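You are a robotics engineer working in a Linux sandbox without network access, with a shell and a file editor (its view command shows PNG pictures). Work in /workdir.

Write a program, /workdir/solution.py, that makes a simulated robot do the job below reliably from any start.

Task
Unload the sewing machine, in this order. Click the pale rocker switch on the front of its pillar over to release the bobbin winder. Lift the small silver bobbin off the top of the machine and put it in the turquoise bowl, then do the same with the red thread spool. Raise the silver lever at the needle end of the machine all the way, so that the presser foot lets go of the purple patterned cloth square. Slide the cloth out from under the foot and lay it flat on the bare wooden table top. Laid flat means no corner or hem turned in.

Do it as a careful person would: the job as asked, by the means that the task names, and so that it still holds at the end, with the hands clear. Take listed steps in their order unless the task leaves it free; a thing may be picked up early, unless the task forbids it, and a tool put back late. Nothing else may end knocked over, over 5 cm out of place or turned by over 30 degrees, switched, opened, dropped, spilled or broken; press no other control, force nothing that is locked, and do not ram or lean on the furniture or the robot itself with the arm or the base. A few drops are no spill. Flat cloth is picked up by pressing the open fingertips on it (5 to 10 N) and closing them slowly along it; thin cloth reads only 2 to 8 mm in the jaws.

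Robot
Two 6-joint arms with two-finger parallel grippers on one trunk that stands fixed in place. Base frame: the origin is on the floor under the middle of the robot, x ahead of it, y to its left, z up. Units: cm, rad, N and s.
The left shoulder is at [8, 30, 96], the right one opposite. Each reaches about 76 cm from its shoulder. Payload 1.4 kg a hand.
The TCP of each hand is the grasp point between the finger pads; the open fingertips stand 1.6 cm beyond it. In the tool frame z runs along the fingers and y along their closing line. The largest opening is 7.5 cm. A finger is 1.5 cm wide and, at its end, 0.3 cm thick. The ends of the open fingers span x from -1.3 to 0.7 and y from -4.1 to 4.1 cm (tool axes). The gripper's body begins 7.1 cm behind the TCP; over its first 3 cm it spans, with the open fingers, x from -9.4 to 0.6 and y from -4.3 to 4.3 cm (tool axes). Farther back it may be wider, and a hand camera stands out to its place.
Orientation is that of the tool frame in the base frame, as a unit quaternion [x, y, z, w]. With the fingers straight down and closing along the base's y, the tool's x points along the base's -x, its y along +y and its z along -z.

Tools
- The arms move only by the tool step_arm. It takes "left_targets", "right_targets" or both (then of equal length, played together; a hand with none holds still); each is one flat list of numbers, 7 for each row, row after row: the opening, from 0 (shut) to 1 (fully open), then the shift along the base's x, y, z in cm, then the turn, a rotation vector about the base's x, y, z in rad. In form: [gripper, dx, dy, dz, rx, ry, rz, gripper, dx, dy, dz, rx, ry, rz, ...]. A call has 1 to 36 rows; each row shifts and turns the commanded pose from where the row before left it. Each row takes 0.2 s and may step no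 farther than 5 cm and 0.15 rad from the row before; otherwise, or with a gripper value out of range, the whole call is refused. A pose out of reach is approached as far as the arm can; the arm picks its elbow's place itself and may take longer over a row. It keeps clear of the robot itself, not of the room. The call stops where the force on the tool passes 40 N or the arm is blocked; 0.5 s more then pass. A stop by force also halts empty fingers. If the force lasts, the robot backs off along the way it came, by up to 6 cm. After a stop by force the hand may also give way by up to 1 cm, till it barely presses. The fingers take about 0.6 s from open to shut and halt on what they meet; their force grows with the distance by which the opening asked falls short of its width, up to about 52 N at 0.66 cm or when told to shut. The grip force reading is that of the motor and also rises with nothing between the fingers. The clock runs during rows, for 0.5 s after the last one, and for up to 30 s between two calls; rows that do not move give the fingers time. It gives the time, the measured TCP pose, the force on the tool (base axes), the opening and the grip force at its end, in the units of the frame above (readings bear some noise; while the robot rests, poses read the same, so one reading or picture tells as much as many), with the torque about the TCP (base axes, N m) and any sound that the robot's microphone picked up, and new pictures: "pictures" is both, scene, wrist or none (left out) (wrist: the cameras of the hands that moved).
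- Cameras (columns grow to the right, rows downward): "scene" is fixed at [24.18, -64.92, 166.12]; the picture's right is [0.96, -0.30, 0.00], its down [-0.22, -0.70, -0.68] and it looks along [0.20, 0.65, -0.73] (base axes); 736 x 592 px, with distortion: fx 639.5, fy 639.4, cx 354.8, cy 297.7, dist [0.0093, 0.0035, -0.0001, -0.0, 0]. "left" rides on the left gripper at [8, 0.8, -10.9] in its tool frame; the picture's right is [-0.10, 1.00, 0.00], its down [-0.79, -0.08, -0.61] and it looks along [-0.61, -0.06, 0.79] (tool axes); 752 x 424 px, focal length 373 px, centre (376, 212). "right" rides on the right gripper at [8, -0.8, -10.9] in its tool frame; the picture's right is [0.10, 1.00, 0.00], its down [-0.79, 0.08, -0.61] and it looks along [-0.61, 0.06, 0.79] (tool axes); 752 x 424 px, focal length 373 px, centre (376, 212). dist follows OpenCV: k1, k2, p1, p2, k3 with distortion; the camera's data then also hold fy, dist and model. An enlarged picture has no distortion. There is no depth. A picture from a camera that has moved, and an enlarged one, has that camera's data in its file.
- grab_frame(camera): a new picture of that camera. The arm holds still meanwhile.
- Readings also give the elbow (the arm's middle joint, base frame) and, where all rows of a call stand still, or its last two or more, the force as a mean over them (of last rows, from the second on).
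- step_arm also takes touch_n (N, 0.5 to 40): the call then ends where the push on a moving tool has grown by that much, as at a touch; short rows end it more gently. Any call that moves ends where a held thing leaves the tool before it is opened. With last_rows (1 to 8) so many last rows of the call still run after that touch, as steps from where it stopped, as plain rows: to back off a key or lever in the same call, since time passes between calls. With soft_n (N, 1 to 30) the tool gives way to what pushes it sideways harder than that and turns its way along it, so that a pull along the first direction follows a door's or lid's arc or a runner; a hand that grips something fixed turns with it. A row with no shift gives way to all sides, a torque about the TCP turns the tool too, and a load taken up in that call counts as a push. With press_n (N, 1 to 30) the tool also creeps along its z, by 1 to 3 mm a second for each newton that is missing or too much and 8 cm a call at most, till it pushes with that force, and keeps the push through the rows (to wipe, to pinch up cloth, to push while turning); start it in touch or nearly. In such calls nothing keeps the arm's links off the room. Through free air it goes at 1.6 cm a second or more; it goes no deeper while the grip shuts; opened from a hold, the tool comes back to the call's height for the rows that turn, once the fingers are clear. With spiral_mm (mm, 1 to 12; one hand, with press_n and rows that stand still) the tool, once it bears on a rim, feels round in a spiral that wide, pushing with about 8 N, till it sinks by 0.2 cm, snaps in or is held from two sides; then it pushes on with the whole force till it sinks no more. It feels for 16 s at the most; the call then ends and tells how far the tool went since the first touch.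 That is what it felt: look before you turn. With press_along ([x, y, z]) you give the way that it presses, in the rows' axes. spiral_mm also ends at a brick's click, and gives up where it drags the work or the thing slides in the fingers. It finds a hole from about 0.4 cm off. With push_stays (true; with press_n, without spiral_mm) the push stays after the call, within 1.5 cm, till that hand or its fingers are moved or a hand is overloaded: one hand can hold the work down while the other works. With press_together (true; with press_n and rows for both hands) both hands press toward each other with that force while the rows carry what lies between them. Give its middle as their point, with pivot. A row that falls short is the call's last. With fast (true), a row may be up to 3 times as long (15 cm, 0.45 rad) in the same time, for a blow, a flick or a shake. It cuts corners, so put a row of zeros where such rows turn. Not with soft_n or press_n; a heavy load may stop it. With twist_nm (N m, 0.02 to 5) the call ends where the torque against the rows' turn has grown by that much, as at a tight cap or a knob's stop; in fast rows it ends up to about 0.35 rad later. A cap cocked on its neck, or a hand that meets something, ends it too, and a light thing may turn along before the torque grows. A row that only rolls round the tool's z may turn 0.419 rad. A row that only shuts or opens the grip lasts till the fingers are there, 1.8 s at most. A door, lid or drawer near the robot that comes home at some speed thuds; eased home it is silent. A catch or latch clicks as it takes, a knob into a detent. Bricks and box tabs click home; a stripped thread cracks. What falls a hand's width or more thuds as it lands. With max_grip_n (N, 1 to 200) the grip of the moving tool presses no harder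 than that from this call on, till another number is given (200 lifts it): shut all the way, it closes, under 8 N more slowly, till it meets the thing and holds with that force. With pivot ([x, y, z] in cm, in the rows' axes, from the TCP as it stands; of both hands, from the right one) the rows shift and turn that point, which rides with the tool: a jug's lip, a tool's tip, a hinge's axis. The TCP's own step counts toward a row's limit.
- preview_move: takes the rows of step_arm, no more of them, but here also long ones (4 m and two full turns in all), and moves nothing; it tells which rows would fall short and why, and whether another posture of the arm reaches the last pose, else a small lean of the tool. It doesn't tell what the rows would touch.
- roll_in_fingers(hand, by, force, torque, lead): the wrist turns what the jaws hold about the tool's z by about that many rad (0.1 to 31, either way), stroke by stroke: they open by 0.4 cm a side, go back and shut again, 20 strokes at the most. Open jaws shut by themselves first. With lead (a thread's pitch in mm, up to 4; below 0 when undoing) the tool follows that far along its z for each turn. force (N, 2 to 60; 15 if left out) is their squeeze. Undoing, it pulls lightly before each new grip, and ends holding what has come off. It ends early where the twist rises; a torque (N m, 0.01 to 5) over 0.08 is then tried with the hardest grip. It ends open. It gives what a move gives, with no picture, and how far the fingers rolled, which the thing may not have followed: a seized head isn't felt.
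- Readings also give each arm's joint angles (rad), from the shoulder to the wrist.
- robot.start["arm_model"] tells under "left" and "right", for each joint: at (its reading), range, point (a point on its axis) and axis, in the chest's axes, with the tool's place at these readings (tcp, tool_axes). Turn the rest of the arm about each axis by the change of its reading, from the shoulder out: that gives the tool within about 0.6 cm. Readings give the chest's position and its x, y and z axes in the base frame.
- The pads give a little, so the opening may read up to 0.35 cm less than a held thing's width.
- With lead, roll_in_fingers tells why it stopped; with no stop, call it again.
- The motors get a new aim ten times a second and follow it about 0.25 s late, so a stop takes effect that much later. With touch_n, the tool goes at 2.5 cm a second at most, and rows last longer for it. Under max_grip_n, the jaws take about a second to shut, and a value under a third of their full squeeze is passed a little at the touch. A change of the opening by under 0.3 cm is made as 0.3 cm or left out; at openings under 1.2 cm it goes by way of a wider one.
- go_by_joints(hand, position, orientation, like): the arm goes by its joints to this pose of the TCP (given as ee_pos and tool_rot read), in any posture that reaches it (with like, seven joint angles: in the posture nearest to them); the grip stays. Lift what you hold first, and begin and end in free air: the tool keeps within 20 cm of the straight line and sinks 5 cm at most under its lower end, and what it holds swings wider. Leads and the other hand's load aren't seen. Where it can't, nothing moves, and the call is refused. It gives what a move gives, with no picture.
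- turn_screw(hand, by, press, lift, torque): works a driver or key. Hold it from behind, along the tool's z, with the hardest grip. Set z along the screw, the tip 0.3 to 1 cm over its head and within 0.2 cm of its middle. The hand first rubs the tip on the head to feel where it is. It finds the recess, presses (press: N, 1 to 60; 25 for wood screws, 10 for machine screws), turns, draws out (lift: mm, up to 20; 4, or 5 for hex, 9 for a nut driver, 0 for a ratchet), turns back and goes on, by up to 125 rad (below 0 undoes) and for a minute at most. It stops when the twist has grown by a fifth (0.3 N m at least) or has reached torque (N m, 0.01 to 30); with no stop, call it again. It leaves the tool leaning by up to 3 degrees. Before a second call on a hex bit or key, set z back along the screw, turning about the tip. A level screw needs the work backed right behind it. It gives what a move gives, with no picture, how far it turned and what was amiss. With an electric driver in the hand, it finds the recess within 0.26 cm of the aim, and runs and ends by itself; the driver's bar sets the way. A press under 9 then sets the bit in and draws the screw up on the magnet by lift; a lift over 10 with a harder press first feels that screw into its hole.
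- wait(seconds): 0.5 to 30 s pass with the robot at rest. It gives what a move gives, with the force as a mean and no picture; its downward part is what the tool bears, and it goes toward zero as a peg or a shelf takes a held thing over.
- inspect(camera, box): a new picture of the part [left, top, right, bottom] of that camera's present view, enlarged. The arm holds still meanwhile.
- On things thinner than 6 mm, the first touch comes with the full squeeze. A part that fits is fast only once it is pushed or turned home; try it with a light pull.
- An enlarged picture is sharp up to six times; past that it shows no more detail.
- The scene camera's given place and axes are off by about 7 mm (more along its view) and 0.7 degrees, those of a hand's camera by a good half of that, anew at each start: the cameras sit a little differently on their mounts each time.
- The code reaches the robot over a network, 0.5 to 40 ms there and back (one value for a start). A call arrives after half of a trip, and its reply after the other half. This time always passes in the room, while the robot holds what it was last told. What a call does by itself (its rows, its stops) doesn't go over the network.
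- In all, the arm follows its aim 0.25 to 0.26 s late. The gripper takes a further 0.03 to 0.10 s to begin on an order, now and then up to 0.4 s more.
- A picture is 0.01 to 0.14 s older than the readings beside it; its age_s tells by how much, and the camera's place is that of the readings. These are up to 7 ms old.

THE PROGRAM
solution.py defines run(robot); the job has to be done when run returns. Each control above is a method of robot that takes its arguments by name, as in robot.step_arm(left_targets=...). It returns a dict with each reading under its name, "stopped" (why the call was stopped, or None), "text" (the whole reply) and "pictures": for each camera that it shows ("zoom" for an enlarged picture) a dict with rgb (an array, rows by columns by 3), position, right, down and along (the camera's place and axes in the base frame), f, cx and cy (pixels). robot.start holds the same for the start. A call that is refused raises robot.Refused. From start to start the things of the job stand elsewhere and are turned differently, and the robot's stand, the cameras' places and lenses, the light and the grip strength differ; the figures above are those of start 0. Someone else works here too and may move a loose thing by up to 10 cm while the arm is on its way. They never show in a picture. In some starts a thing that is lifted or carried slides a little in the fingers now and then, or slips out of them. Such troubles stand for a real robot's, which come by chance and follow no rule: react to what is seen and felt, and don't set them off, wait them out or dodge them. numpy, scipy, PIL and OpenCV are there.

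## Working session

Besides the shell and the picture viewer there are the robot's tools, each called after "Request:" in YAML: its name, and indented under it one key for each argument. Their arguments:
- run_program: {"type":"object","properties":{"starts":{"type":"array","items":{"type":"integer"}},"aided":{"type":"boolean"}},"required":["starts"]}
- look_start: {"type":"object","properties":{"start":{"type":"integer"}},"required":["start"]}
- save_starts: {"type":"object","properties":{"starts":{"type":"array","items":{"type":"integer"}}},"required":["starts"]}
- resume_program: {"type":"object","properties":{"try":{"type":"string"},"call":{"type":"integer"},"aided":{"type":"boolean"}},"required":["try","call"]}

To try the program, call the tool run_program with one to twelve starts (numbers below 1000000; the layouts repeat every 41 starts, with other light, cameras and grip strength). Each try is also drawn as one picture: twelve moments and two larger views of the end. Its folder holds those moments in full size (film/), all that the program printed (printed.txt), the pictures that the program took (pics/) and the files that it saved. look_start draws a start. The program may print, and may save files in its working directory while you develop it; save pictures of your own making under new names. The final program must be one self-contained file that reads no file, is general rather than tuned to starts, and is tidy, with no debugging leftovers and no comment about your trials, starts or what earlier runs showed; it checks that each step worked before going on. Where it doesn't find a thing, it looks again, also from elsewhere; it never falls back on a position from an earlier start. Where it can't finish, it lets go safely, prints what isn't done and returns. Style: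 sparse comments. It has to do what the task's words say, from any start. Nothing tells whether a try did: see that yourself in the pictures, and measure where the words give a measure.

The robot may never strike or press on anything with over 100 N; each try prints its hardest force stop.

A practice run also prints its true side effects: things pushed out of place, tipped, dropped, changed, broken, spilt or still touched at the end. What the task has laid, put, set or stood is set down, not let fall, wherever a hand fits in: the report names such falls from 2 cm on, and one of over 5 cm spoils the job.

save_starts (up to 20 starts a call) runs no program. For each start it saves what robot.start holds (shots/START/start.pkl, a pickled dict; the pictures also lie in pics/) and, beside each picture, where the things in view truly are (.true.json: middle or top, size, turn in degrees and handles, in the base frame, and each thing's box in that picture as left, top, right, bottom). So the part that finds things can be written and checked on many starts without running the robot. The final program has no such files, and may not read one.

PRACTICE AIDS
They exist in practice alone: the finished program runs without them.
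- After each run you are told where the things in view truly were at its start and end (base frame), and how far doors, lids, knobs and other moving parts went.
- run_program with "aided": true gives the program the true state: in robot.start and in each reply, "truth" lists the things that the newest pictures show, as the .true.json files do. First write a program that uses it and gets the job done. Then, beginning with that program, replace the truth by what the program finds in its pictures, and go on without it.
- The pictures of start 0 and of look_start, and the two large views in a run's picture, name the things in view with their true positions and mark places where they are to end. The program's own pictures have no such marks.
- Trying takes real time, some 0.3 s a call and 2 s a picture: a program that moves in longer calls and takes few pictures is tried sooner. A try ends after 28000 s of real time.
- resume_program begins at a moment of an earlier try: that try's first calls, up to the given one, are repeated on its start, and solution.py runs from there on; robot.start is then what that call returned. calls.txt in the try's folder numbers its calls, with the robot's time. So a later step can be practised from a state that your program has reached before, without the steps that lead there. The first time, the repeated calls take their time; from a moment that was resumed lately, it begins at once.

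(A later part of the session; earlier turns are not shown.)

```bash
cd /workdir; ls; ls src dev; wc -l src/*.py; cat build.py; cat src/a_vision.py
```

```text
build.py
dev
pics
runs
shots
solution.py
src
start0
view
dev:
F.pkl
ba.pkl
ba.py
clear.py
common.py
fing0.py
fit.pkl
fit2.pkl
fit3.pkl
head0.py
id1.py
id2.py
id3.py
id4.py
id5.py
joint.py
kin.py
lib.py
model0.py
pin.py
reach.py
res.sh
sheet.py
t1.py
t10.py
t11.py
t2.py
t3.py
t3b.py
t3c.py
t4.py
t5.py
t6.py
t7.py
t8.py
t9.py
v0.py
x1.py
x2.py
x3.py
x4.py

src:
a_vision.py
b_hand.py
c_job.py
z_dev.py
  471 src/a_vision.py
  289 src/b_hand.py
  222 src/c_job.py
   92 src/z_dev.py
 1074 total
"""build.py final | dev [extra.py [state.pkl]]"""
import sys, glob, base64
mode = sys.argv[1]
text = ''.join(open(f).read() for f in sorted(glob.glob('/workdir/src/[a-y]_*.py')))
if mode == 'final':
    text = ''.join(l for l in text.splitlines(True) if not l.rstrip().endswith('#DEV'))
else:
    text += open('/workdir/src/z_dev.py').read()
    if len(sys.argv) > 3:
        text += '\nBLOB = %r\n' % base64.b64encode(open(sys.argv[3], 'rb').read())
    if len(sys.argv) > 2:
        text += '\n' + open(sys.argv[2]).read()
open('/workdir/solution.py', 'w').write(text)
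compile(text, 'solution.py', 'exec')
print(len(text.splitlines()), 'lines')
"""Unload the sewing machine: rocker, bobbin, spool, lever, cloth.

Places are kept in the machine's frame: the origin is on the table under its
middle, x runs from the needle to the hand wheel, y from front to back, z up.
The hands are guided by fitting the machine's outline in their own cameras.
"""
from functools import lru_cache
from itertools import combinations

import cv2
import numpy as np
from scipy.spatial import ConvexHull
from scipy.spatial.transform import Rotation
import pickle  #DEV

inv, norm = np.linalg.inv, np.linalg.norm
X, Y, Z = np.eye(3)
RNG = np.random.default_rng(0)

TABLE_HEIGHT = 76.0
BED_TOP = 5.5
ROCKER = np.array([11.0, -4.0, 19.0])
ROCKER_TILT = 8.0
BOBBIN_CUP = np.array([12.5, 0.0, 25.0])
SPOOL_CUP = np.array([5.0, 0.0, 25.37])
LEVER = np.array([-16.3, 1.2, 16.0])
LEVER_DOWN = 50.0
FOOT = np.array([-13.0, 0.0, BED_TOP])
CLOTH_SIDE, CLOTH_THICK = 12.8, 0.7
BOWL_RADIUS, BOWL_HEIGHT, BOWL_FLOOR = 5.5, 5.1, 0.4


class Unfinished(Exception):
    pass


class Slipped(Exception):
    pass


# ---------------------------------------------------------------- geometry

def turn(vector):
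    return Rotation.from_rotvec(vector).as_matrix()


def rotvec(matrix):
    return Rotation.from_matrix(matrix).as_rotvec()


def pose(axes, place):
    result = np.eye(4)
    result[:3, :3], result[:3, 3] = axes, place
    return result


def shift(vector):
    return pose(np.eye(3), vector)


def apply(frame, points):
    return np.asarray(points, float) @ frame[:3, :3].T + frame[:3, 3]


def nudge(frame, change, pivot):
    spin = turn(change[3:])
    return pose(spin, pivot + change[:3] - spin @ pivot) @ frame


def offset(frame, origin, pivot):
    change = frame @ inv(origin)
    return np.r_[apply(change, pivot) - pivot, rotvec(change[:3, :3])]


def spread(cm, degrees):
    return np.diag(np.r_[np.broadcast_to(cm, 3), np.radians(np.broadcast_to(degrees, 3))] ** 2)


def box(low, high, fillet=0.0):
    low, high = np.add(low, fillet), np.subtract(high, fillet)
    signs = np.array(np.meshgrid([-1, 1], [-1, 1], [-1, 1])).reshape(3, -1).T
    ways = (signs[1:] + 1) / 2
    ways /= norm(ways, axis=1)[:, None]
    return np.concatenate([np.where(s > 0, high, low) + fillet * s * (ways if fillet else ways[:1]) for s in signs])


def lathe(origin, axis, rings, count=24):
    side = np.cross(axis, Y if abs(axis[1]) < 0.9 else X)
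    side /= norm(side)
    angle = np.arange(count)[:, None] * 2 * np.pi / count
    circle = np.cos(angle) * side + np.sin(angle) * np.cross(axis, side)
    return np.concatenate([np.add(origin, along * axis) + radius * circle for along, radius in rings])


class Part:
    """A convex solid of one stuff."""

    def __init__(self, stuff, points):
        self.stuff, self.points = stuff, np.asarray(points, float)
        hull = ConvexHull(self.points)
        faces = hull.equations
        self.planes = np.unique(faces.round(4), axis=0)
        face, corner = np.nonzero(hull.neighbors > np.arange(len(faces))[:, None])
        other = hull.neighbors[face, corner]
        bent = np.abs(faces[face] - faces[other]).max(1) > 1e-4
        face, corner, other = face[bent], corner[bent], other[bent]
        self.ends = np.c_[hull.simplices[face, (corner + 1) % 3], hull.simplices[face, (corner + 2) % 3]]
        self.sides, self.triangles = (faces[face], faces[other]), self.points[hull.simplices]

    def surface(self, spacing=0.7):
        found = []
        for a, b, c in self.triangles:
            count = int(max(norm(b - a), norm(c - a), norm(c - b)) / spacing) + 1
            i, j = np.nonzero(np.add.outer(np.arange(count + 1), np.arange(count + 1)) <= count)
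            found.append(a + np.outer(i / count, b - a) + np.outer(j / count, c - a))
        points = np.concatenate(found)
        return points[np.unique((points / spacing).round(), axis=0, return_index=True)[1]]

    def distance(self, points):
        return (points @ self.planes[:, :3].T + self.planes[:, 3]).max(1)

    def hit(self, eye, rays):
        rate = rays @ self.planes[:, :3].T
        run = -(self.planes @ np.r_[eye, 1]) / np.where(np.abs(rate) < 1e-9, 1e-9, rate)
        near = np.where(rate < 0, run, -np.inf).max(1)
        far = np.where(rate >= 0, run, np.inf).min(1)
        return np.where((near < far) & (near > 0), near, np.inf)

    def outline(self, eye, spacing):
        """Points on the silhouette as seen from eye, with their outward normals."""
        front, back = (side @ np.r_[eye, 1] > 0 for side in self.sides)
        a, b = self.points[self.ends[front != back].T]
        normal = np.cross(a - eye, b - eye)
        span = norm(normal, axis=1)
        normal *= (np.sign(((a - self.points.mean(0)) * normal).sum(1)) / span)[:, None]
        angle = np.arctan2(span, ((a - eye) * (b - eye)).sum(1))
        run = np.r_[0, np.cumsum(angle)]
        at = np.arange(spacing / 2, run[-1], spacing)
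        i = np.searchsorted(run, at) - 1
        return a[i] + (b[i] - a[i]) * ((at - run[i]) / angle[i])[:, None], normal[i]


# ------------------------------------------------------------------ shapes

def machine_body():
    def ring(x, z, radius):
        return lathe([x, 0, z], X, [(0, radius)])
    return [
        Part('wood', box([-21, -10.5, 0.05], [21, 10.5, 4.48], 0.8)),
        Part('enamel', box([-18.42, -8.45, 4.48], [18.42, 8.45, BED_TOP], 0.25)),
        Part('enamel', lathe([11, 0, 0], Z, [(5.4, 4.45), (9.4, 3.1)])),
        Part('enamel', lathe([11, 0, 0], Z, [(9.4, 3.24), (20.5, 3.45)])),
        Part('enamel', np.r_[ring(-12, 20.48, 2.7), ring(0, 20.91, 2.47)]),
        Part('enamel', np.r_[ring(0, 20.91, 2.47), ring(15.0, 20.52, 3.28)]),
        Part('enamel', box([-15.6, -2.46, 12.55], [-11.3, 2.46, 23.96], 1.0)),
        Part('chrome', lathe(SPOOL_CUP, Z, [(-1.6, 1.97), (0, 1.97)])),
        Part('chrome', lathe(BOBBIN_CUP, Z, [(-0.9, 1.43), (0, 1.43)])),
        Part('plain', lathe([17.5, 0, 20.45], X, [(-0.75, 5.7), (-0.35, 6.2), (0.35, 6.2), (0.75, 5.7)], 32)),
        Part('plain', box([-14.7, -5.4, 17.3], [-12.3, -2.5, 19.7])),
        Part('plain', box([9.8, -6.3, 11.8], [12.2, -3.4, 14.2])),
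        Part('plain', lathe([0, 0, 14.5], X, [(21, 1.1), (28, 1.1)], 8)),
        Part('plain', box(FOOT + [-0.8, -1.6, 0.7], FOOT + [0.8, 1.6, 7.0])),
    ]


def rocker_shape(tilt):
    return [Part('white', box([-0.9, -0.62, -1.4], [0.9, 0.18, 1.4], 0.2) @ turn(X * np.radians(tilt)).T + ROCKER)]


def lever_axis(angle):
    return -X * np.cos(np.radians(angle)) - Z * np.sin(np.radians(angle))


def lever_shape(angle):
    return [Part('chrome', lathe(LEVER, lever_axis(angle), [(0, 0.39), (4.1, 0.39)], 12))]


def spool_shape():
    return [Part('red', lathe(SPOOL_CUP, Z, [(-0.8, 1.35), (2.8, 1.35)])),
            Part('cream', lathe(SPOOL_CUP, Z, [(2.8, 1.48), (3.16, 1.48)]))]


def bobbin_shape():
    return [Part('chrome', lathe(BOBBIN_CUP, Z, [(0.63, 1.01), (0.8, 1.01)]))]


def bowl_shape(place):
    rings = [(0, 2.6), (1.3, 3.8), (3.0, 4.85), (4.8, BOWL_RADIUS), (BOWL_HEIGHT, BOWL_RADIUS - 0.05)]
    return [Part('turquoise', lathe(place, Z, rings, 32))]


def finger_shapes(width):
    """Both fingers in the tool frame."""
    kink = [(0.75, -0.05, -1.28), (0.75, 0.6, -1.28), (-2.39, -0.05, -1.28), (-2.39, 0.05, -1.28)]
    tip = [(0.66, -0.05, 1.35), (0.66, 0.22, 1.35), (-0.33, -0.05, 1.35), (-1.34, -0.05, 0.37)]
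    root = [(0.82, -0.05, -5.22), (0.82, 2.17, -5.22), (0.58, 2.34, -6.14), (0.58, -0.05, -6.14),
            (-4.83, -0.05, -5.22), (-4.83, 0.45, -5.22)]
    return [Part('finger', (np.array(kink + end) + Y * width / 2) * [1, side, 1])
            for side in (-1, 1) for end in (tip, root)]


@lru_cache(None)
def hand_points(width):
    """Points all over the fingers, the gripper's body and the camera, in the tool frame."""
    finger = np.r_[box([-0.3, 0, 1.5], [0.7, 0.3, 1.6]), box([-9.1, 0, -7.1], [0.8, 2.35, -5])] + Y * width / 2
    camera = box([-1.3, -1.3, -2.6], [1.3, 1.3, 0]) @ turn(Y * 0.656) + [8, 0, -10.9]
    solids = finger, finger * [1, -1, 1], camera, box([-9.4, -4.3, -16], [0.6, 4.3, -7.1]), box([0, -1, -13], [8, 1, -12])
    return np.concatenate([Part('plain', points).surface() for points in solids])


# ------------------------------------------------------------------ seeing

# How a stuff differs from what lies behind it, in lightness, blueness and redness.
ANY = (0, 0, 0)
CONTRAST = {
    'enamel': {'room': (-0.5, 2.5, 0), 'wood': (0, 1.6, 0), 'white': (-2, 0, 0), 'chrome': (-1, 1.5, 0)},
    'wood': {'room': (1.5, -1.5, 0)},
    'white': {'enamel': (2, 0, 0)},
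    'red': {'room': (0, 0, 1.8), 'enamel': (0, 0, 1.8), 'chrome': (0, 0, 1.8), 'cream': (0, 0, 1.8)},
    'cream': {'room': (0.5, -3, 0), 'red': (0, 0, -1.8), 'enamel': (1.5, 0, 0)},
    'chrome': {'room': ANY, 'enamel': ANY, 'wood': ANY, 'red': (0, 0, -1.5)},
    'turquoise': {'room': (0, 0, -1.2), 'wood': (0, 0, -1.2), 'enamel': (0, 0, -1.5)},
    'finger': {'room': (-2, 0, 0)},
    'plain': {},
}


def colours(rgb):
    """Lightness, blueness and redness; shade and exposure leave the last two alone."""
    log = np.log(rgb + 6.0)
    return np.stack([log.mean(-1), log[..., 2] - log[..., 0], log[..., 0] - log[..., 1]], -1)


class View:
    """A picture, with the camera's pose as given (base frame) and as fitted (frame)."""

    def __init__(self, picture):
        rgb = picture['rgb']
        self.f, self.centre = float(picture['f']), np.array([picture['cx'], picture['cy']]) - 0.5
        if picture.get('dist') is not None:
            ideal = np.array([[self.f, 0, self.centre[0]], [0, self.f, self.centre[1]], [0, 0, 1]])
            real = ideal.copy()
            real[1, 1] = picture.get('fy', self.f)
            rgb = cv2.undistort(rgb, real, np.array(picture['dist'], float), None, ideal)
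        axes = np.c_[picture['right'], picture['down'], picture['along']]
        self.given = pose(turn(rotvec(axes)), picture['position'])
        self.frame = self.given
        self.rgb = cv2.GaussianBlur(rgb.astype(np.float32), (0, 0), 0.8)
        self.size = np.array(rgb.shape[1::-1])
        self.free = np.ones(rgb.shape[:2], np.uint8)
        self.raw = rgb  #DEV

    def project(self, points, frame=None):
        frame = self.frame if frame is None else frame
        local = (np.asarray(points, float) - frame[:3, 3]) @ frame[:3, :3]
        return self.centre + self.f * local[..., :2] / np.maximum(local[..., 2:], 1e-3)

    def rays(self, pixels):
        flat = (np.atleast_2d(pixels) - self.centre) / self.f
        return np.c_[flat, np.ones(len(flat))] @ self.frame[:3, :3].T

    def on_level(self, pixels, height):
        rays, eye = self.rays(pixels), self.frame[:3, 3]
        return eye + rays * (height - eye[2]) / np.minimum(rays[:, 2:], -1e-3)

    def pick(self, image, pixels):
        index = np.clip(pixels, 0, self.size - 1).round().astype(int)
        return image[index[..., 1], index[..., 0]]

    def usable(self, pixels, margin=3):
        inside = ((pixels > margin) & (pixels < self.size - 1 - margin)).all(-1)
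        return inside & (self.pick(self.free, pixels) > 0)

    def cover(self, solids, frame=None, grow=4):
        mask = np.zeros_like(self.free)
        for points in solids:
            pixels = np.clip(self.project(points, frame), -5000, 5000).astype(np.int32)
            cv2.fillConvexPoly(mask, cv2.convexHull(pixels), 1)
        return cv2.dilate(mask, np.ones((2 * grow + 1,) * 2, np.uint8)) > 0

    def purple(self):
        tone = colours(self.rgb)
        return tone[..., 2] + tone[..., 1] / 2

    def blobs(self, mask, join=3, least=20):
        mask = cv2.morphologyEx((mask & (self.free > 0)).astype(np.uint8), cv2.MORPH_CLOSE,
                                cv2.getStructuringElement(cv2.MORPH_ELLIPSE, (join, join)))
        count, labels, stats, _ = cv2.connectedComponentsWithStats(mask)
        order = sorted(range(1, count), key=lambda i: -stats[i, 4])[:12]
        return [np.argwhere(labels == i)[:, ::-1].astype(float) for i in order if stats[i, 4] >= least]


class Edges:
    """The visible outline of some parts, and what the picture shows across it."""

    def __init__(self, view, frame, parts, others=(), step=5):
        self.view, self.frame, eye = view, frame, frame[:3, 3]
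        found = [part.outline(eye, step / view.f) for part in parts]
        points, normals = (np.concatenate(column) for column in zip(*found))
        owner = np.repeat(np.arange(len(parts)), [len(f[0]) for f in found])
        keep = ((points - eye) @ frame[:3, 2] > 2) & view.usable(view.project(points, frame))
        points, normals, owner = points[keep], normals[keep], owner[keep]
        solids, count = list(parts) + list(others), len(points)
        far = norm(points - eye, axis=1)
        aside = normals * (1.5 * far / view.f)[:, None]
        depth = np.array([solid.hit(eye, np.r_[points - aside, points + aside] - eye) for solid in solids])
        first = np.where(np.isfinite(depth.min(0)), depth.argmin(0), -1)
        stuffs = [solid.stuff for solid in solids] + ['room']
        contrast = [CONTRAST[stuffs[i]].get(stuffs[j]) for i, j in zip(owner, first[count:])]
        keep = (first[:count] == owner) & (depth.min(0)[count:] > 1 - 0.6 / far)
        keep &= np.array([c is not None for c in contrast], bool)
        self.points = points[keep]
        self.contrast = np.array([c for c, k in zip(contrast, keep) if k], np.float32).reshape(-1, 3)
        across = normals[keep] @ frame[:3, :2]
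        self.across = across / norm(across, axis=1)[:, None]
        self.pixels = view.project(self.points, frame)

    def __len__(self):
        return len(self.points)

    def evidence(self, reach):
        steps = np.arange(-reach - 2, reach + 3)[:, None]
        line = self.pixels[:, None] + steps * self.across[:, None]
        along = (self.across[:, ::-1] * [1, -1])[:, None]
        profile = np.mean([cv2.remap(self.view.rgb, (line + k * along).astype(np.float32), None, cv2.INTER_LINEAR,
                                     borderMode=cv2.BORDER_REPLICATE) for k in (-2, 0, 2)], 0)
        tone = colours(profile)
        change = tone[:, :-4] - tone[:, 4:]
        strength = (change * self.contrast[:, None]).sum(-1)
        unsigned = ~self.contrast.any(1)
        strength[unsigned] = 0.7 * norm(change[unsigned], axis=-1)
        return np.tanh(np.maximum(strength, 0)) * self.view.usable(line[:, 2:-2], 1), profile

    def match(self, reach):
        """How far off the true edge lies at each point, and how strong it is."""
        strength, profile = self.evidence(reach)
        steps, rows = np.arange(-reach, reach + 1), np.arange(len(self))
        best = (strength * np.exp(-0.6 * (steps / reach) ** 2)).argmax(1)
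        piece = profile[rows[:, None], np.clip(best[:, None] + np.arange(-1, 6), 0, profile.shape[1] - 1)]
        slope = (np.diff(piece, axis=1) * (piece[:, -1] - piece[:, 0])[:, None]).sum(-1)
        slope = np.maximum(slope, 0) ** 2 + 1e-6
        return steps[best] + slope @ np.arange(-2.5, 3) / slope.sum(1), strength[rows, best]

    def jacobian(self, pivot):
        axes = self.frame[:3, :3]
        local = (self.points - self.frame[:3, 3]) @ axes
        depthwise = -(self.across * local[:, :2]).sum(1) / local[:, 2]
        gain = self.view.f / local[:, 2:] * np.c_[self.across, depthwise] @ axes.T
        return -np.c_[gain, np.cross(self.points - pivot, gain)]

    def support(self, reach=3):
        if len(self) < 8:
            return 0.0
        miss, strength = self.match(reach)
        return float(np.mean((np.abs(miss) < 0.6 * reach) & (strength > 0.3)))


def rough_fit(edges, prior, pivot):
    """The best of many camera poses drawn from the prior."""
    root = np.linalg.cholesky(prior)
    gain = edges.jacobian(pivot) @ root
    reach = int(np.clip(3 * np.percentile(norm(gain, axis=1), 80), 6, 90))
    strength = edges.evidence(reach)[0].astype(np.float32)
    rows, best = np.arange(len(edges)), np.zeros((1, 6))
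    for scale, count in ((1.0, 6000), (0.3, 3000), (0.12, 2000), (0.05, 1000)):
        blur = max(1.0, scale * reach / 18)
        wide = cv2.GaussianBlur(cv2.dilate(strength, np.ones((1, 2 * int(blur / 2) + 1))), (0, 1), blur)
        wide = np.pad(wide - 0.5 * wide.mean(1, keepdims=True), ((0, 0), (1, 1)))
        tries = np.r_[best, best[RNG.integers(len(best), size=count)] + scale * RNG.standard_normal((count, 6))]
        index = np.clip((tries @ gain.T).round().astype(int) + reach + 1, 0, 2 * reach + 2)
        score = wide[rows, index].mean(1) - 0.003 * (tries ** 2).sum(1)
        best = tries[np.argsort(-score)[:max(6, int(40 * scale))]]
    return nudge(edges.frame, root @ best[0], pivot)


def fit(shots, guess, prior, pivot, others=()):
    """The camera pose that lays the parts of (view, parts) shots on their edges, the share on them, and its spread."""
    def outlines(frame, step=5):
        found = [Edges(view, frame, parts, others, step) for view, parts in shots]
        return [edges for edges in found if len(edges) >= 8]

    frame, weight_of_prior = guess, inv(prior)
    for edges in outlines(guess, 7)[:1]:
        frame = rough_fit(edges, prior, pivot)
    for reach in (10, 6, 4, 3):
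        found = outlines(frame)
        if not found:
            return guess, 0.0, prior
        miss, strength = np.concatenate([edges.match(reach) for edges in found], 1)
        gain = np.concatenate([edges.jacobian(pivot) for edges in found])
        pull, change, noise = weight_of_prior @ offset(frame, guess, pivot), np.zeros(6), reach / 3
        for _ in range(6):
            weight = strength ** 2 / (1 + ((miss - gain @ change) / noise) ** 2) ** 2 / (8 * noise ** 2)
            doubt = inv(gain.T @ (gain * weight[:, None]) + weight_of_prior)
            change = doubt @ (gain.T @ (weight * miss) - pull)
        frame = nudge(frame, change, pivot)
    return frame, float(np.mean((np.abs(miss - gain @ change) < 1.5) & (strength > 0.3))), doubt


def machine_candidates(view):
    """Likely poses of the machine in the base frame, from where its colours lie."""
    tone = colours(cv2.GaussianBlur(view.rgb, (0, 0), 2))
    blue = tone[..., 1] - np.percentile(tone[..., 1], 60)
    dark = tone[..., 0] < np.percentile(tone[..., 0], 85)
    maps = {'enamel': np.clip(blue / 0.3, -1, 1) * dark, 'wood': np.clip(-blue - 0.3, -1, 1),
            'cloth': 1.5 * np.clip(cv2.GaussianBlur(view.purple(), (0, 0), 3) / 0.3 - 0.5, 0, 1)}
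    marks = {
        'enamel': [(x, 0, 20.5) for x in range(-13, 14, 3)] + [(11, 0, z) for z in (8, 11, 14, 17)]
        + [(x, y, BED_TOP) for x in (-2, 3, 16) for y in (-6, 6)] + [(-13.5, 0, 15)],
        'wood': [(x, y, 3.5) for x in range(-18, 19, 6) for y in (-9.8, 9.8)]
        + [(x, y, 3.5) for x in (-20, 20) for y in (-5, 0, 5)],
        'cloth': [FOOT + (x, y, 0.5) for x in (-3, 1, 5) for y in (-6, -2, 2)] + [SPOOL_CUP + Z * 1.4] * 2}
    places = np.array(np.meshgrid(np.arange(20, 100, 2), np.arange(-70, 70, 2), [TABLE_HEIGHT])).reshape(3, -1).T
    found = []
    for yaw in np.radians(np.arange(0, 360, 5)):
        score = 0
        for name, points in marks.items():
            pixels = view.project(places[:, None] + np.array(points) @ turn(Z * yaw).T, view.given)
            score = score + (view.pick(maps[name], pixels) * view.usable(pixels)).mean(1)
        found.append((score.max(), pose(turn(Z * yaw), places[score.argmax()])))
    return [frame for _, frame in sorted(found, key=lambda item: -item[0])[:4]]


def find_machine(view, parts):
    """The machine's pose in the base frame, or None; also sets the view's frame."""
    prior = spread([2, 2, 1], [0.8, 0.8, 4])
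    fits = [fit([(view, parts)], inv(frame) @ view.given, prior, Z * 10) for frame in machine_candidates(view)]
    frame, support, _ = max(fits, key=lambda item: item[1])
    view.support = support  #DEV
    if support < 0.5 or len(Edges(view, frame, parts)) < 60:
        return None
    view.frame, seen = frame, view.given @ inv(frame)
    return pose(turn(Z * np.arctan2(seen[1, 0], seen[0, 0])), np.r_[seen[:2, 3], TABLE_HEIGHT])


def find_bowl(view, machine):
    """The middle of the bowl's foot, or None."""
    turquoise = colours(view.rgb)[..., 2] < -0.6
    for pixels in view.blobs(turquoise, 5, 150)[:3]:
        points = view.on_level(pixels, 0.7 * BOWL_HEIGHT)
        place = np.r_[np.median(points[:, :2], 0), 0]
        if norm(place) > 60 or not 1.2 < points[:, :2].std(0).max() < 8:
            continue
        parts = bowl_shape(place)
        frame, support, _ = fit([(view, parts)], view.frame, spread([2, 2, 0.2], 0.2), place, machine)
        seen = len(Edges(view, frame, parts, machine)) * 5 / view.f * norm(place - frame[:3, 3])
        inside = view.pick(view.cover([parts[0].points], frame), pixels).mean()
        if support > 0.35 and seen > 12 and inside > 0.9:
            return apply(view.frame @ inv(frame), place) * [1, 1, 0]
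    return None


def find_cloth(view):
    """Points spread over what is seen of the cloth, on the machine or on the table, or None."""
    blobs = view.blobs(view.purple() > 0.35, 9, 200)
    slope = Part('plain', np.r_[box([-23, -12.5, 0], [23, 12.5, 0.6]), box([-21, -10.5, 0], [21, 10.5, 5.0]),
                                box([-18.9, -8.9, 0], [18.9, 8.9, BED_TOP + CLOTH_THICK])])
    found, eye = [], view.frame[:3, 3]
    for pixels in blobs:
        rays = view.on_level(pixels, CLOTH_THICK) - eye
        points = eye + rays * np.minimum(slope.hit(eye, rays), 1)[:, None]
        if norm(np.median(points, 0) - [-28, -4, 0]) < 25 and (not found or norm(points.mean(0) - found[0].mean(0)) < 10):
            found.append(points)
    return np.concatenate(found) if found else None


def corners_of(points):
    """The four points that span the most of a flat patch, in order round it."""
    hull = points[ConvexHull(points[:, :2]).vertices]
    fours = hull[list(combinations(range(0, len(hull), 1 + len(hull) // 45), 4))]
    return fours[np.cross(fours[:, 2] - fours[:, 0], fours[:, 3] - fours[:, 1])[:, 2].argmax()]
```

```bash
cd /workdir; cat src/b_hand.py
```

```text
# ------------------------------------------------------------------ moving

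FULL_WIDTH = 7.5
TIP, TOE = np.array([0.0, 0.0, 1.5]), np.array([0.66, 0.0, 1.4])
TRUNK_FRONT, TRUNK_TOP = 18.7, 87.0
STIFFNESS = np.array([80, 80, 80, 10, 10, 10])


def facing(swing, pitch, roll=0):
    """Tool axes: fingers swung from the frame's y toward -x, pitched down and rolled, in degrees."""
    level = np.array([-Z, -X, Y]).T
    return turn(Z * np.radians(swing)) @ turn(-X * np.radians(pitch)) @ level @ turn(Z * np.radians(roll))


def placed(axes, point, on_tool=(0, 0, 0)):
    return pose(axes, point - axes @ on_tool)


def between(start, end):
    return np.r_[end[:3, 3] - start[:3, 3], rotvec(end[:3, :3] @ start[:3, :3].T)]


def pieces(step, cm, rad):
    return int(max(norm(step[:3]) / cm, norm(step[3:]) / rad)) + 1


class Arm:
    """The joint model, to tell what a hand can reach and to allow for friction."""

    def __init__(self, start, side):
        model, joints = start['arm_model'][side], [0, 1, 3, 4, 5, 6]
        chest = pose(np.array(start['chest axes']).T, start['chest position'])
        self.rest = np.array(model['at'])[joints]
        self.low, self.high = np.array(model['range'])[joints].T
        self.points = apply(chest, np.array(model['point'])[joints])
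        self.axes = np.array(model['axis'])[joints] @ chest[:3, :3].T
        self.tool = chest @ pose(turn(rotvec(np.array(model['tool_axes']).T)), model['tcp'])

    def forward(self, angles):
        link, points, axes = np.eye(4), [], []
        for point, axis, spin in zip(self.points, self.axes, turn(self.axes * (angles - self.rest)[:, None])):
            points.append(apply(link, point))
            axes.append(link[:3, :3] @ axis)
            link = link @ pose(spin, point - spin @ point)
        return link @ self.tool, np.array(points), np.array(axes)

    def solve(self, target, angles):
        """The joint angles nearest to a pose, and by how much they miss it."""
        for _ in range(40):
            tool, points, axes = self.forward(angles)
            error = between(tool, target) * [1, 1, 1, 20, 20, 20]
            if norm(error) < 0.005:
                break
            gain = np.c_[np.cross(axes, tool[:3, 3] - points), 20 * axes].T
            step = np.linalg.solve(gain.T @ gain + np.eye(6), gain.T @ error)
            angles = np.clip(angles + step * min(1, 0.4 / np.abs(step).max()), self.low, self.high)
        return angles, norm(error)

    def slack(self, target):
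        """How far the joints stay from their ends at this pose in rad; below zero if out of reach."""
        angles, miss = self.solve(target, self.rest)
        if miss > 0.03:
            return -miss / 20
        upper, lower = np.diff(self.forward(angles)[1][1:4], axis=0)
        elbow = np.arccos(upper @ lower / norm(upper) / norm(lower))
        return min(np.min(angles - self.low), np.min(self.high - angles), 0.4 * elbow)

    def give(self, angles, force):
        """How far each joint yields in rad when the fingertips push with that force."""
        tool, points, axes = self.forward(angles)
        return np.cross(axes, apply(tool, TIP) - points) @ force / 100 / STIFFNESS

    def friction(self, place):
        """How far each joint trails its command in rad; at the shoulder that grows with the reach."""
        return np.array([3.3, 0.18 * norm((place - self.points[1])[:2]), 7, 7, 3.3, 4.5]) / 1000


class Hand:
    """One hand, moved in the machine's frame, with what its camera has shown of its true pose."""

    def __init__(self, robot, side):
        self.robot, self.side, self.arm = robot, side, Arm(robot.start, side)
        self.lag, self.slid, self.give, self.stickiness = np.zeros(6), np.zeros(6), np.zeros(6), np.ones(6)
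        self.note(robot.start)
        self.mount = inv(self.reading) @ View(robot.start['pictures'][side]).given
        self.machine = np.eye(4)
        self.drift, self.skew = np.zeros(3), np.eye(3)
        self.opening, self.doubt, self.looked = FULL_WIDTH, spread(1.2, 2), self.reading
        self.holding = 0.0

    def note(self, reply):
        self.reply = reply
        axes = Rotation.from_quat(reply[self.side + '_tool_rot']).as_matrix()
        self.reading = pose(axes, reply[self.side + '_ee_pos'])
        self.width = reply[self.side + '_grip_width']
        self.angles = self.arm.solve(self.reading, np.delete(reply[self.side + '_joint angles'], 2))[0]

    @property
    def tool(self):
        return self.placing(self.reading)

    def placing(self, reading):
        read = inv(self.machine) @ reading
        return pose(read[:3, :3] @ self.skew, read[:3, 3] + self.drift)

    def as_read(self, target):
        return self.machine @ pose(target[:3, :3] @ self.skew.T, target[:3, 3] - self.drift)

    def slack(self, *targets):
        """The least room at these poses, from the joints' ends and of the camera from the trunk."""
        poses = [self.as_read(target) for target in targets]
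        x, _, z = np.array([(target @ self.mount)[:3, 3] for target in poses]).T
        return min(*map(self.arm.slack, poses), *np.maximum(x - TRUNK_FRONT, z - TRUNK_TOP) / 10)

    def clearance(self, targets, obstacles):
        points = np.concatenate([apply(target, hand_points(width)) for target in targets for width in (self.opening, 1)])
        return min(part.distance(points).min() for part in obstacles)

    def choose(self, options, poses, enough=0.15, obstacles=()):
        """The first option whose poses are well within reach and clear of the obstacles, else the best one."""
        rated = []
        for option in options:
            targets = poses(*option)
            room = self.clearance(targets, obstacles) / 10 if obstacles else 1
            rated.append((min(room, self.slack(*targets)), option))
            if rated[-1][0] > enough:
                break
        dlog('  chose', max(rated, key=lambda item: item[0]))  #DEV
        return max(rated, key=lambda item: item[0])[1]

    def watch(self, point, distance, angles):
        """Go to where the camera has the point in plain view, ahead of the fingers."""
        def poses(swing, pitch):
            return [placed(facing(swing, pitch), point, apply(self.mount, distance * (Z - 0.28 * Y)))]
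        self.move(*poses(*self.choose(angles, poses, 0.25)), within=2.0)

    def bearing(self, point):
        """The swing at which the fingers point straight away from the shoulder."""
        away = point - apply(inv(self.machine), self.arm.points[0])
        return np.degrees(np.arctan2(-away[0], away[1]))

    def error(self, target):
        tool = self.tool
        return target[:3, 3] - tool[:3, 3], np.degrees(norm(rotvec(target[:3, :3] @ tool[:3, :3].T)))

    def play(self, steps, openings=None, **options):
        openings = np.full(len(steps), self.opening) if openings is None else openings
        rows = np.c_[openings / FULL_WIDTH, steps].ravel().tolist()
        self.note(self.robot.step_arm(**{self.side + '_targets': rows}, **options))
        dev_step(self, steps, options)  #DEV
        if self.holding and (self.width < self.holding or 'left the tool' in str(self.reply['stopped'])):
            self.holding = 0.0
            self.unwind()
            raise Slipped
        return self.reply['stopped']

    def travel(self, *targets, pace=3.0, free=True, **options):
        """Go through the poses on straight lines, each joint led by its lag; gives the reason for a stop."""
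        steps, last, angles, lag = [], self.reading, self.angles, self.lag
        aim = self.arm.forward(angles + lag)[0]
        for target in map(self.as_read, targets):
            way = between(last, target)
            count = pieces(way, pace, 0.1)
            for part in np.arange(1, count + 1)[:, None] / count * way:
                place = last[:3, 3] + part[:3]
                band = self.stickiness * self.arm.friction(place)
                ahead = self.arm.solve(pose(turn(part[3:]) @ last[:3, :3], place), angles)[0]
                angles, lag = ahead, np.clip(0.4 * lag + (ahead - angles) * band / 0.001, -band, band)
                aim, before = self.arm.forward(angles + lag)[0], aim
                step = between(before, aim)
                steps += [step / pieces(step, 4.9, 0.145)] * pieces(step, 4.9, 0.145)
            last = target
        steps += [np.zeros(6)] * 2
        for first in range(0, len(steps), 36):
            if self.play(steps[first:first + 36], **options):
                break
        short = angles - self.angles
        if free and not self.reply['stopped']:
            lesson = np.clip(short / band, -1, 1) * (lag - self.slid) / band * (np.abs(lag) > 0.9 * band)
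            self.stickiness = np.clip(self.stickiness * (1 + [0.04, 0.12, 0.04, 0, 0, 0] * lesson), 0.6, 2.2)
        self.slid = np.where(np.abs(lag) > 0.9 * band, lag, self.slid)
        self.lag = 0 * lag if self.reply['stopped'] else np.clip(lag + short, -band, band) if free else lag + short
        dlog('      err', self.error(targets[-1])[0], 'dq', 1e3 * short.round(4), 'lag', (1e3 * self.lag).round(), self.stickiness[:3])  #DEV
        return self.reply['stopped']

    def lean(self, force, rows=4, steady=False):
        """Push with that force where the fingertips bear, leading the soft joints so that they don't skid."""
        force = self.machine[:3, :3] @ force
        last, self.give = self.give, self.arm.give(self.angles, force)
        aims = [self.arm.forward(self.angles + last + part * (self.give - last))[0] for part in np.linspace(0, 1, rows + 1)]
        steps = [step / pieces(step, 4.9, 0.145) for step in map(between, aims, aims[1:]) for _ in range(pieces(step, 4.9, 0.145))]
        options = dict(press_n=norm(force), press_along=list(force / norm(force))) if steady else {}
        return self.play(steps + [np.zeros(6)] * 2, **options)

    def unwind(self):
        """Note that the hand has caught up with its command."""
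        self.lag, self.give = np.zeros(6), np.zeros(6)

    def next_aim(self, goal, within):
        """Where to go to get nearer to the goal, or None if the hand is near enough."""
        gap, angle = self.error(goal)
        trimmed = self.trimmed(gap)
        if angle > 4 or norm(gap) > max(1.4, within) or norm(between(trimmed, goal)[:3]) > max(0.35, within):
            return goal
        return trimmed if norm(self.error(trimmed)[0]) > within else None

    def move(self, *targets, pace=3.0, within=0.6):
        """Travel, then make up for what the soft joints have left over."""
        stopped = self.travel(*targets, pace=pace) if len(targets) > 1 else None
        for _ in range(6):
            aim = self.next_aim(targets[-1], within)
            if stopped or aim is None:
                break
            stopped = self.travel(aim, pace=pace)
        return stopped

    def trimmed(self, gap):
        """The pose shifted by about that much with the light joints, since the shoulder sticks and slips."""
        tool, points, axes = self.arm.forward(self.angles)
        gain = np.cross(axes, tool[:3, 3] - points).T
        change = np.linalg.solve(gain.T @ gain + np.diag([20, 1e4, 18, 3, 4, 20]) ** 2, gain.T @ self.machine[:3, :3] @ gap)
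        return self.placing(self.arm.forward(self.angles + change)[0])

    def grip(self, opening, **options):
        self.opening = opening
        self.play([np.zeros(6)] * 3, **options)
        return self.width

    def pinch(self, force):
        """Press the open fingertips on cloth and close them slowly along it."""
        self.lean(-Z * force)
        openings, self.opening = np.r_[np.linspace(self.opening, 0, 12), 0, 0], 0
        if self.play([np.zeros(6)] * 14, openings, max_grip_n=200):
            self.unwind()
        self.lean(np.zeros(3))
        return self.width

    def release(self, opening):
        self.holding = 0.0
        self.grip(opening)

    def picture(self, held=()):
        view = View(self.robot.grab_frame(camera=self.side)['pictures'][self.side])
        side = max(4.6, self.width / 2 + 2.6)
        own = [part.points for part in finger_shapes(self.width)] + [box([-9, -side, -8], [0.9, side, -5.9])]
        view.free[view.cover(own + list(held), self.mount)] = 0
        view.frame = self.tool @ self.mount
        return view

    def look(self, parts, held=(), others=()):
        """A picture with its camera placed on the parts' outline; the hand's pose is set right by it."""
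        view, tool = self.picture(held), self.tool
        moved = norm(between(self.looked, self.reading) * [1, 1, 1, 20, 20, 20])
        prior = self.doubt + spread(0.15 + 0.015 * moved, 0.3 + 0.04 * moved)
        frame, support, doubt = fit([(view, parts)], view.frame, prior, tool[:3, 3], others)
        if support < 0.5:
            wider = fit([(view, parts)], view.frame, prior + spread(0.8, 2), tool[:3, 3], others)
            frame, support, doubt = wider if wider[1] > support + 0.1 else (frame, support, doubt)
        view.fitted = support > 0.35 and len(Edges(view, frame, parts, others)) > 40
        if view.fitted:
            view.frame, self.doubt, self.looked = frame, doubt, self.reading
            seen, read = frame @ inv(self.mount), inv(self.machine) @ self.reading
            self.drift, self.skew = seen[:3, 3] - read[:3, 3], read[:3, :3].T @ seen[:3, :3]
        dev_look(self, view, parts, support, tool)  #DEV
        return view

    def guide(self, target, parts, within=0.15, tries=5):
        """Move to a pose by sight; tells whether the hand was seen to be there."""
        for _ in range(tries):
            self.move(target, pace=1.5, within=0.7 * within)
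            if self.look(parts).fitted and self.next_aim(target, within) is None:
                return True
        return False

    def calibrate(self):
        """Find how the camera sits on the hand from the outline of the fingers."""
        shots = []
        for opening in (FULL_WIDTH, 2.5):
            self.grip(opening)
            view = View(self.robot.grab_frame(camera=self.side)['pictures'][self.side])
            view.free[320:] = 0
            shots.append((view, finger_shapes(self.width)))
        mount, support, _ = fit(shots, self.mount, spread(0.3, 0.3), self.mount[:3, 3])
        dev_mount(self, shots, mount, support)  #DEV
        if support > 0.4:
            self.mount = mount
        return support > 0.4
```

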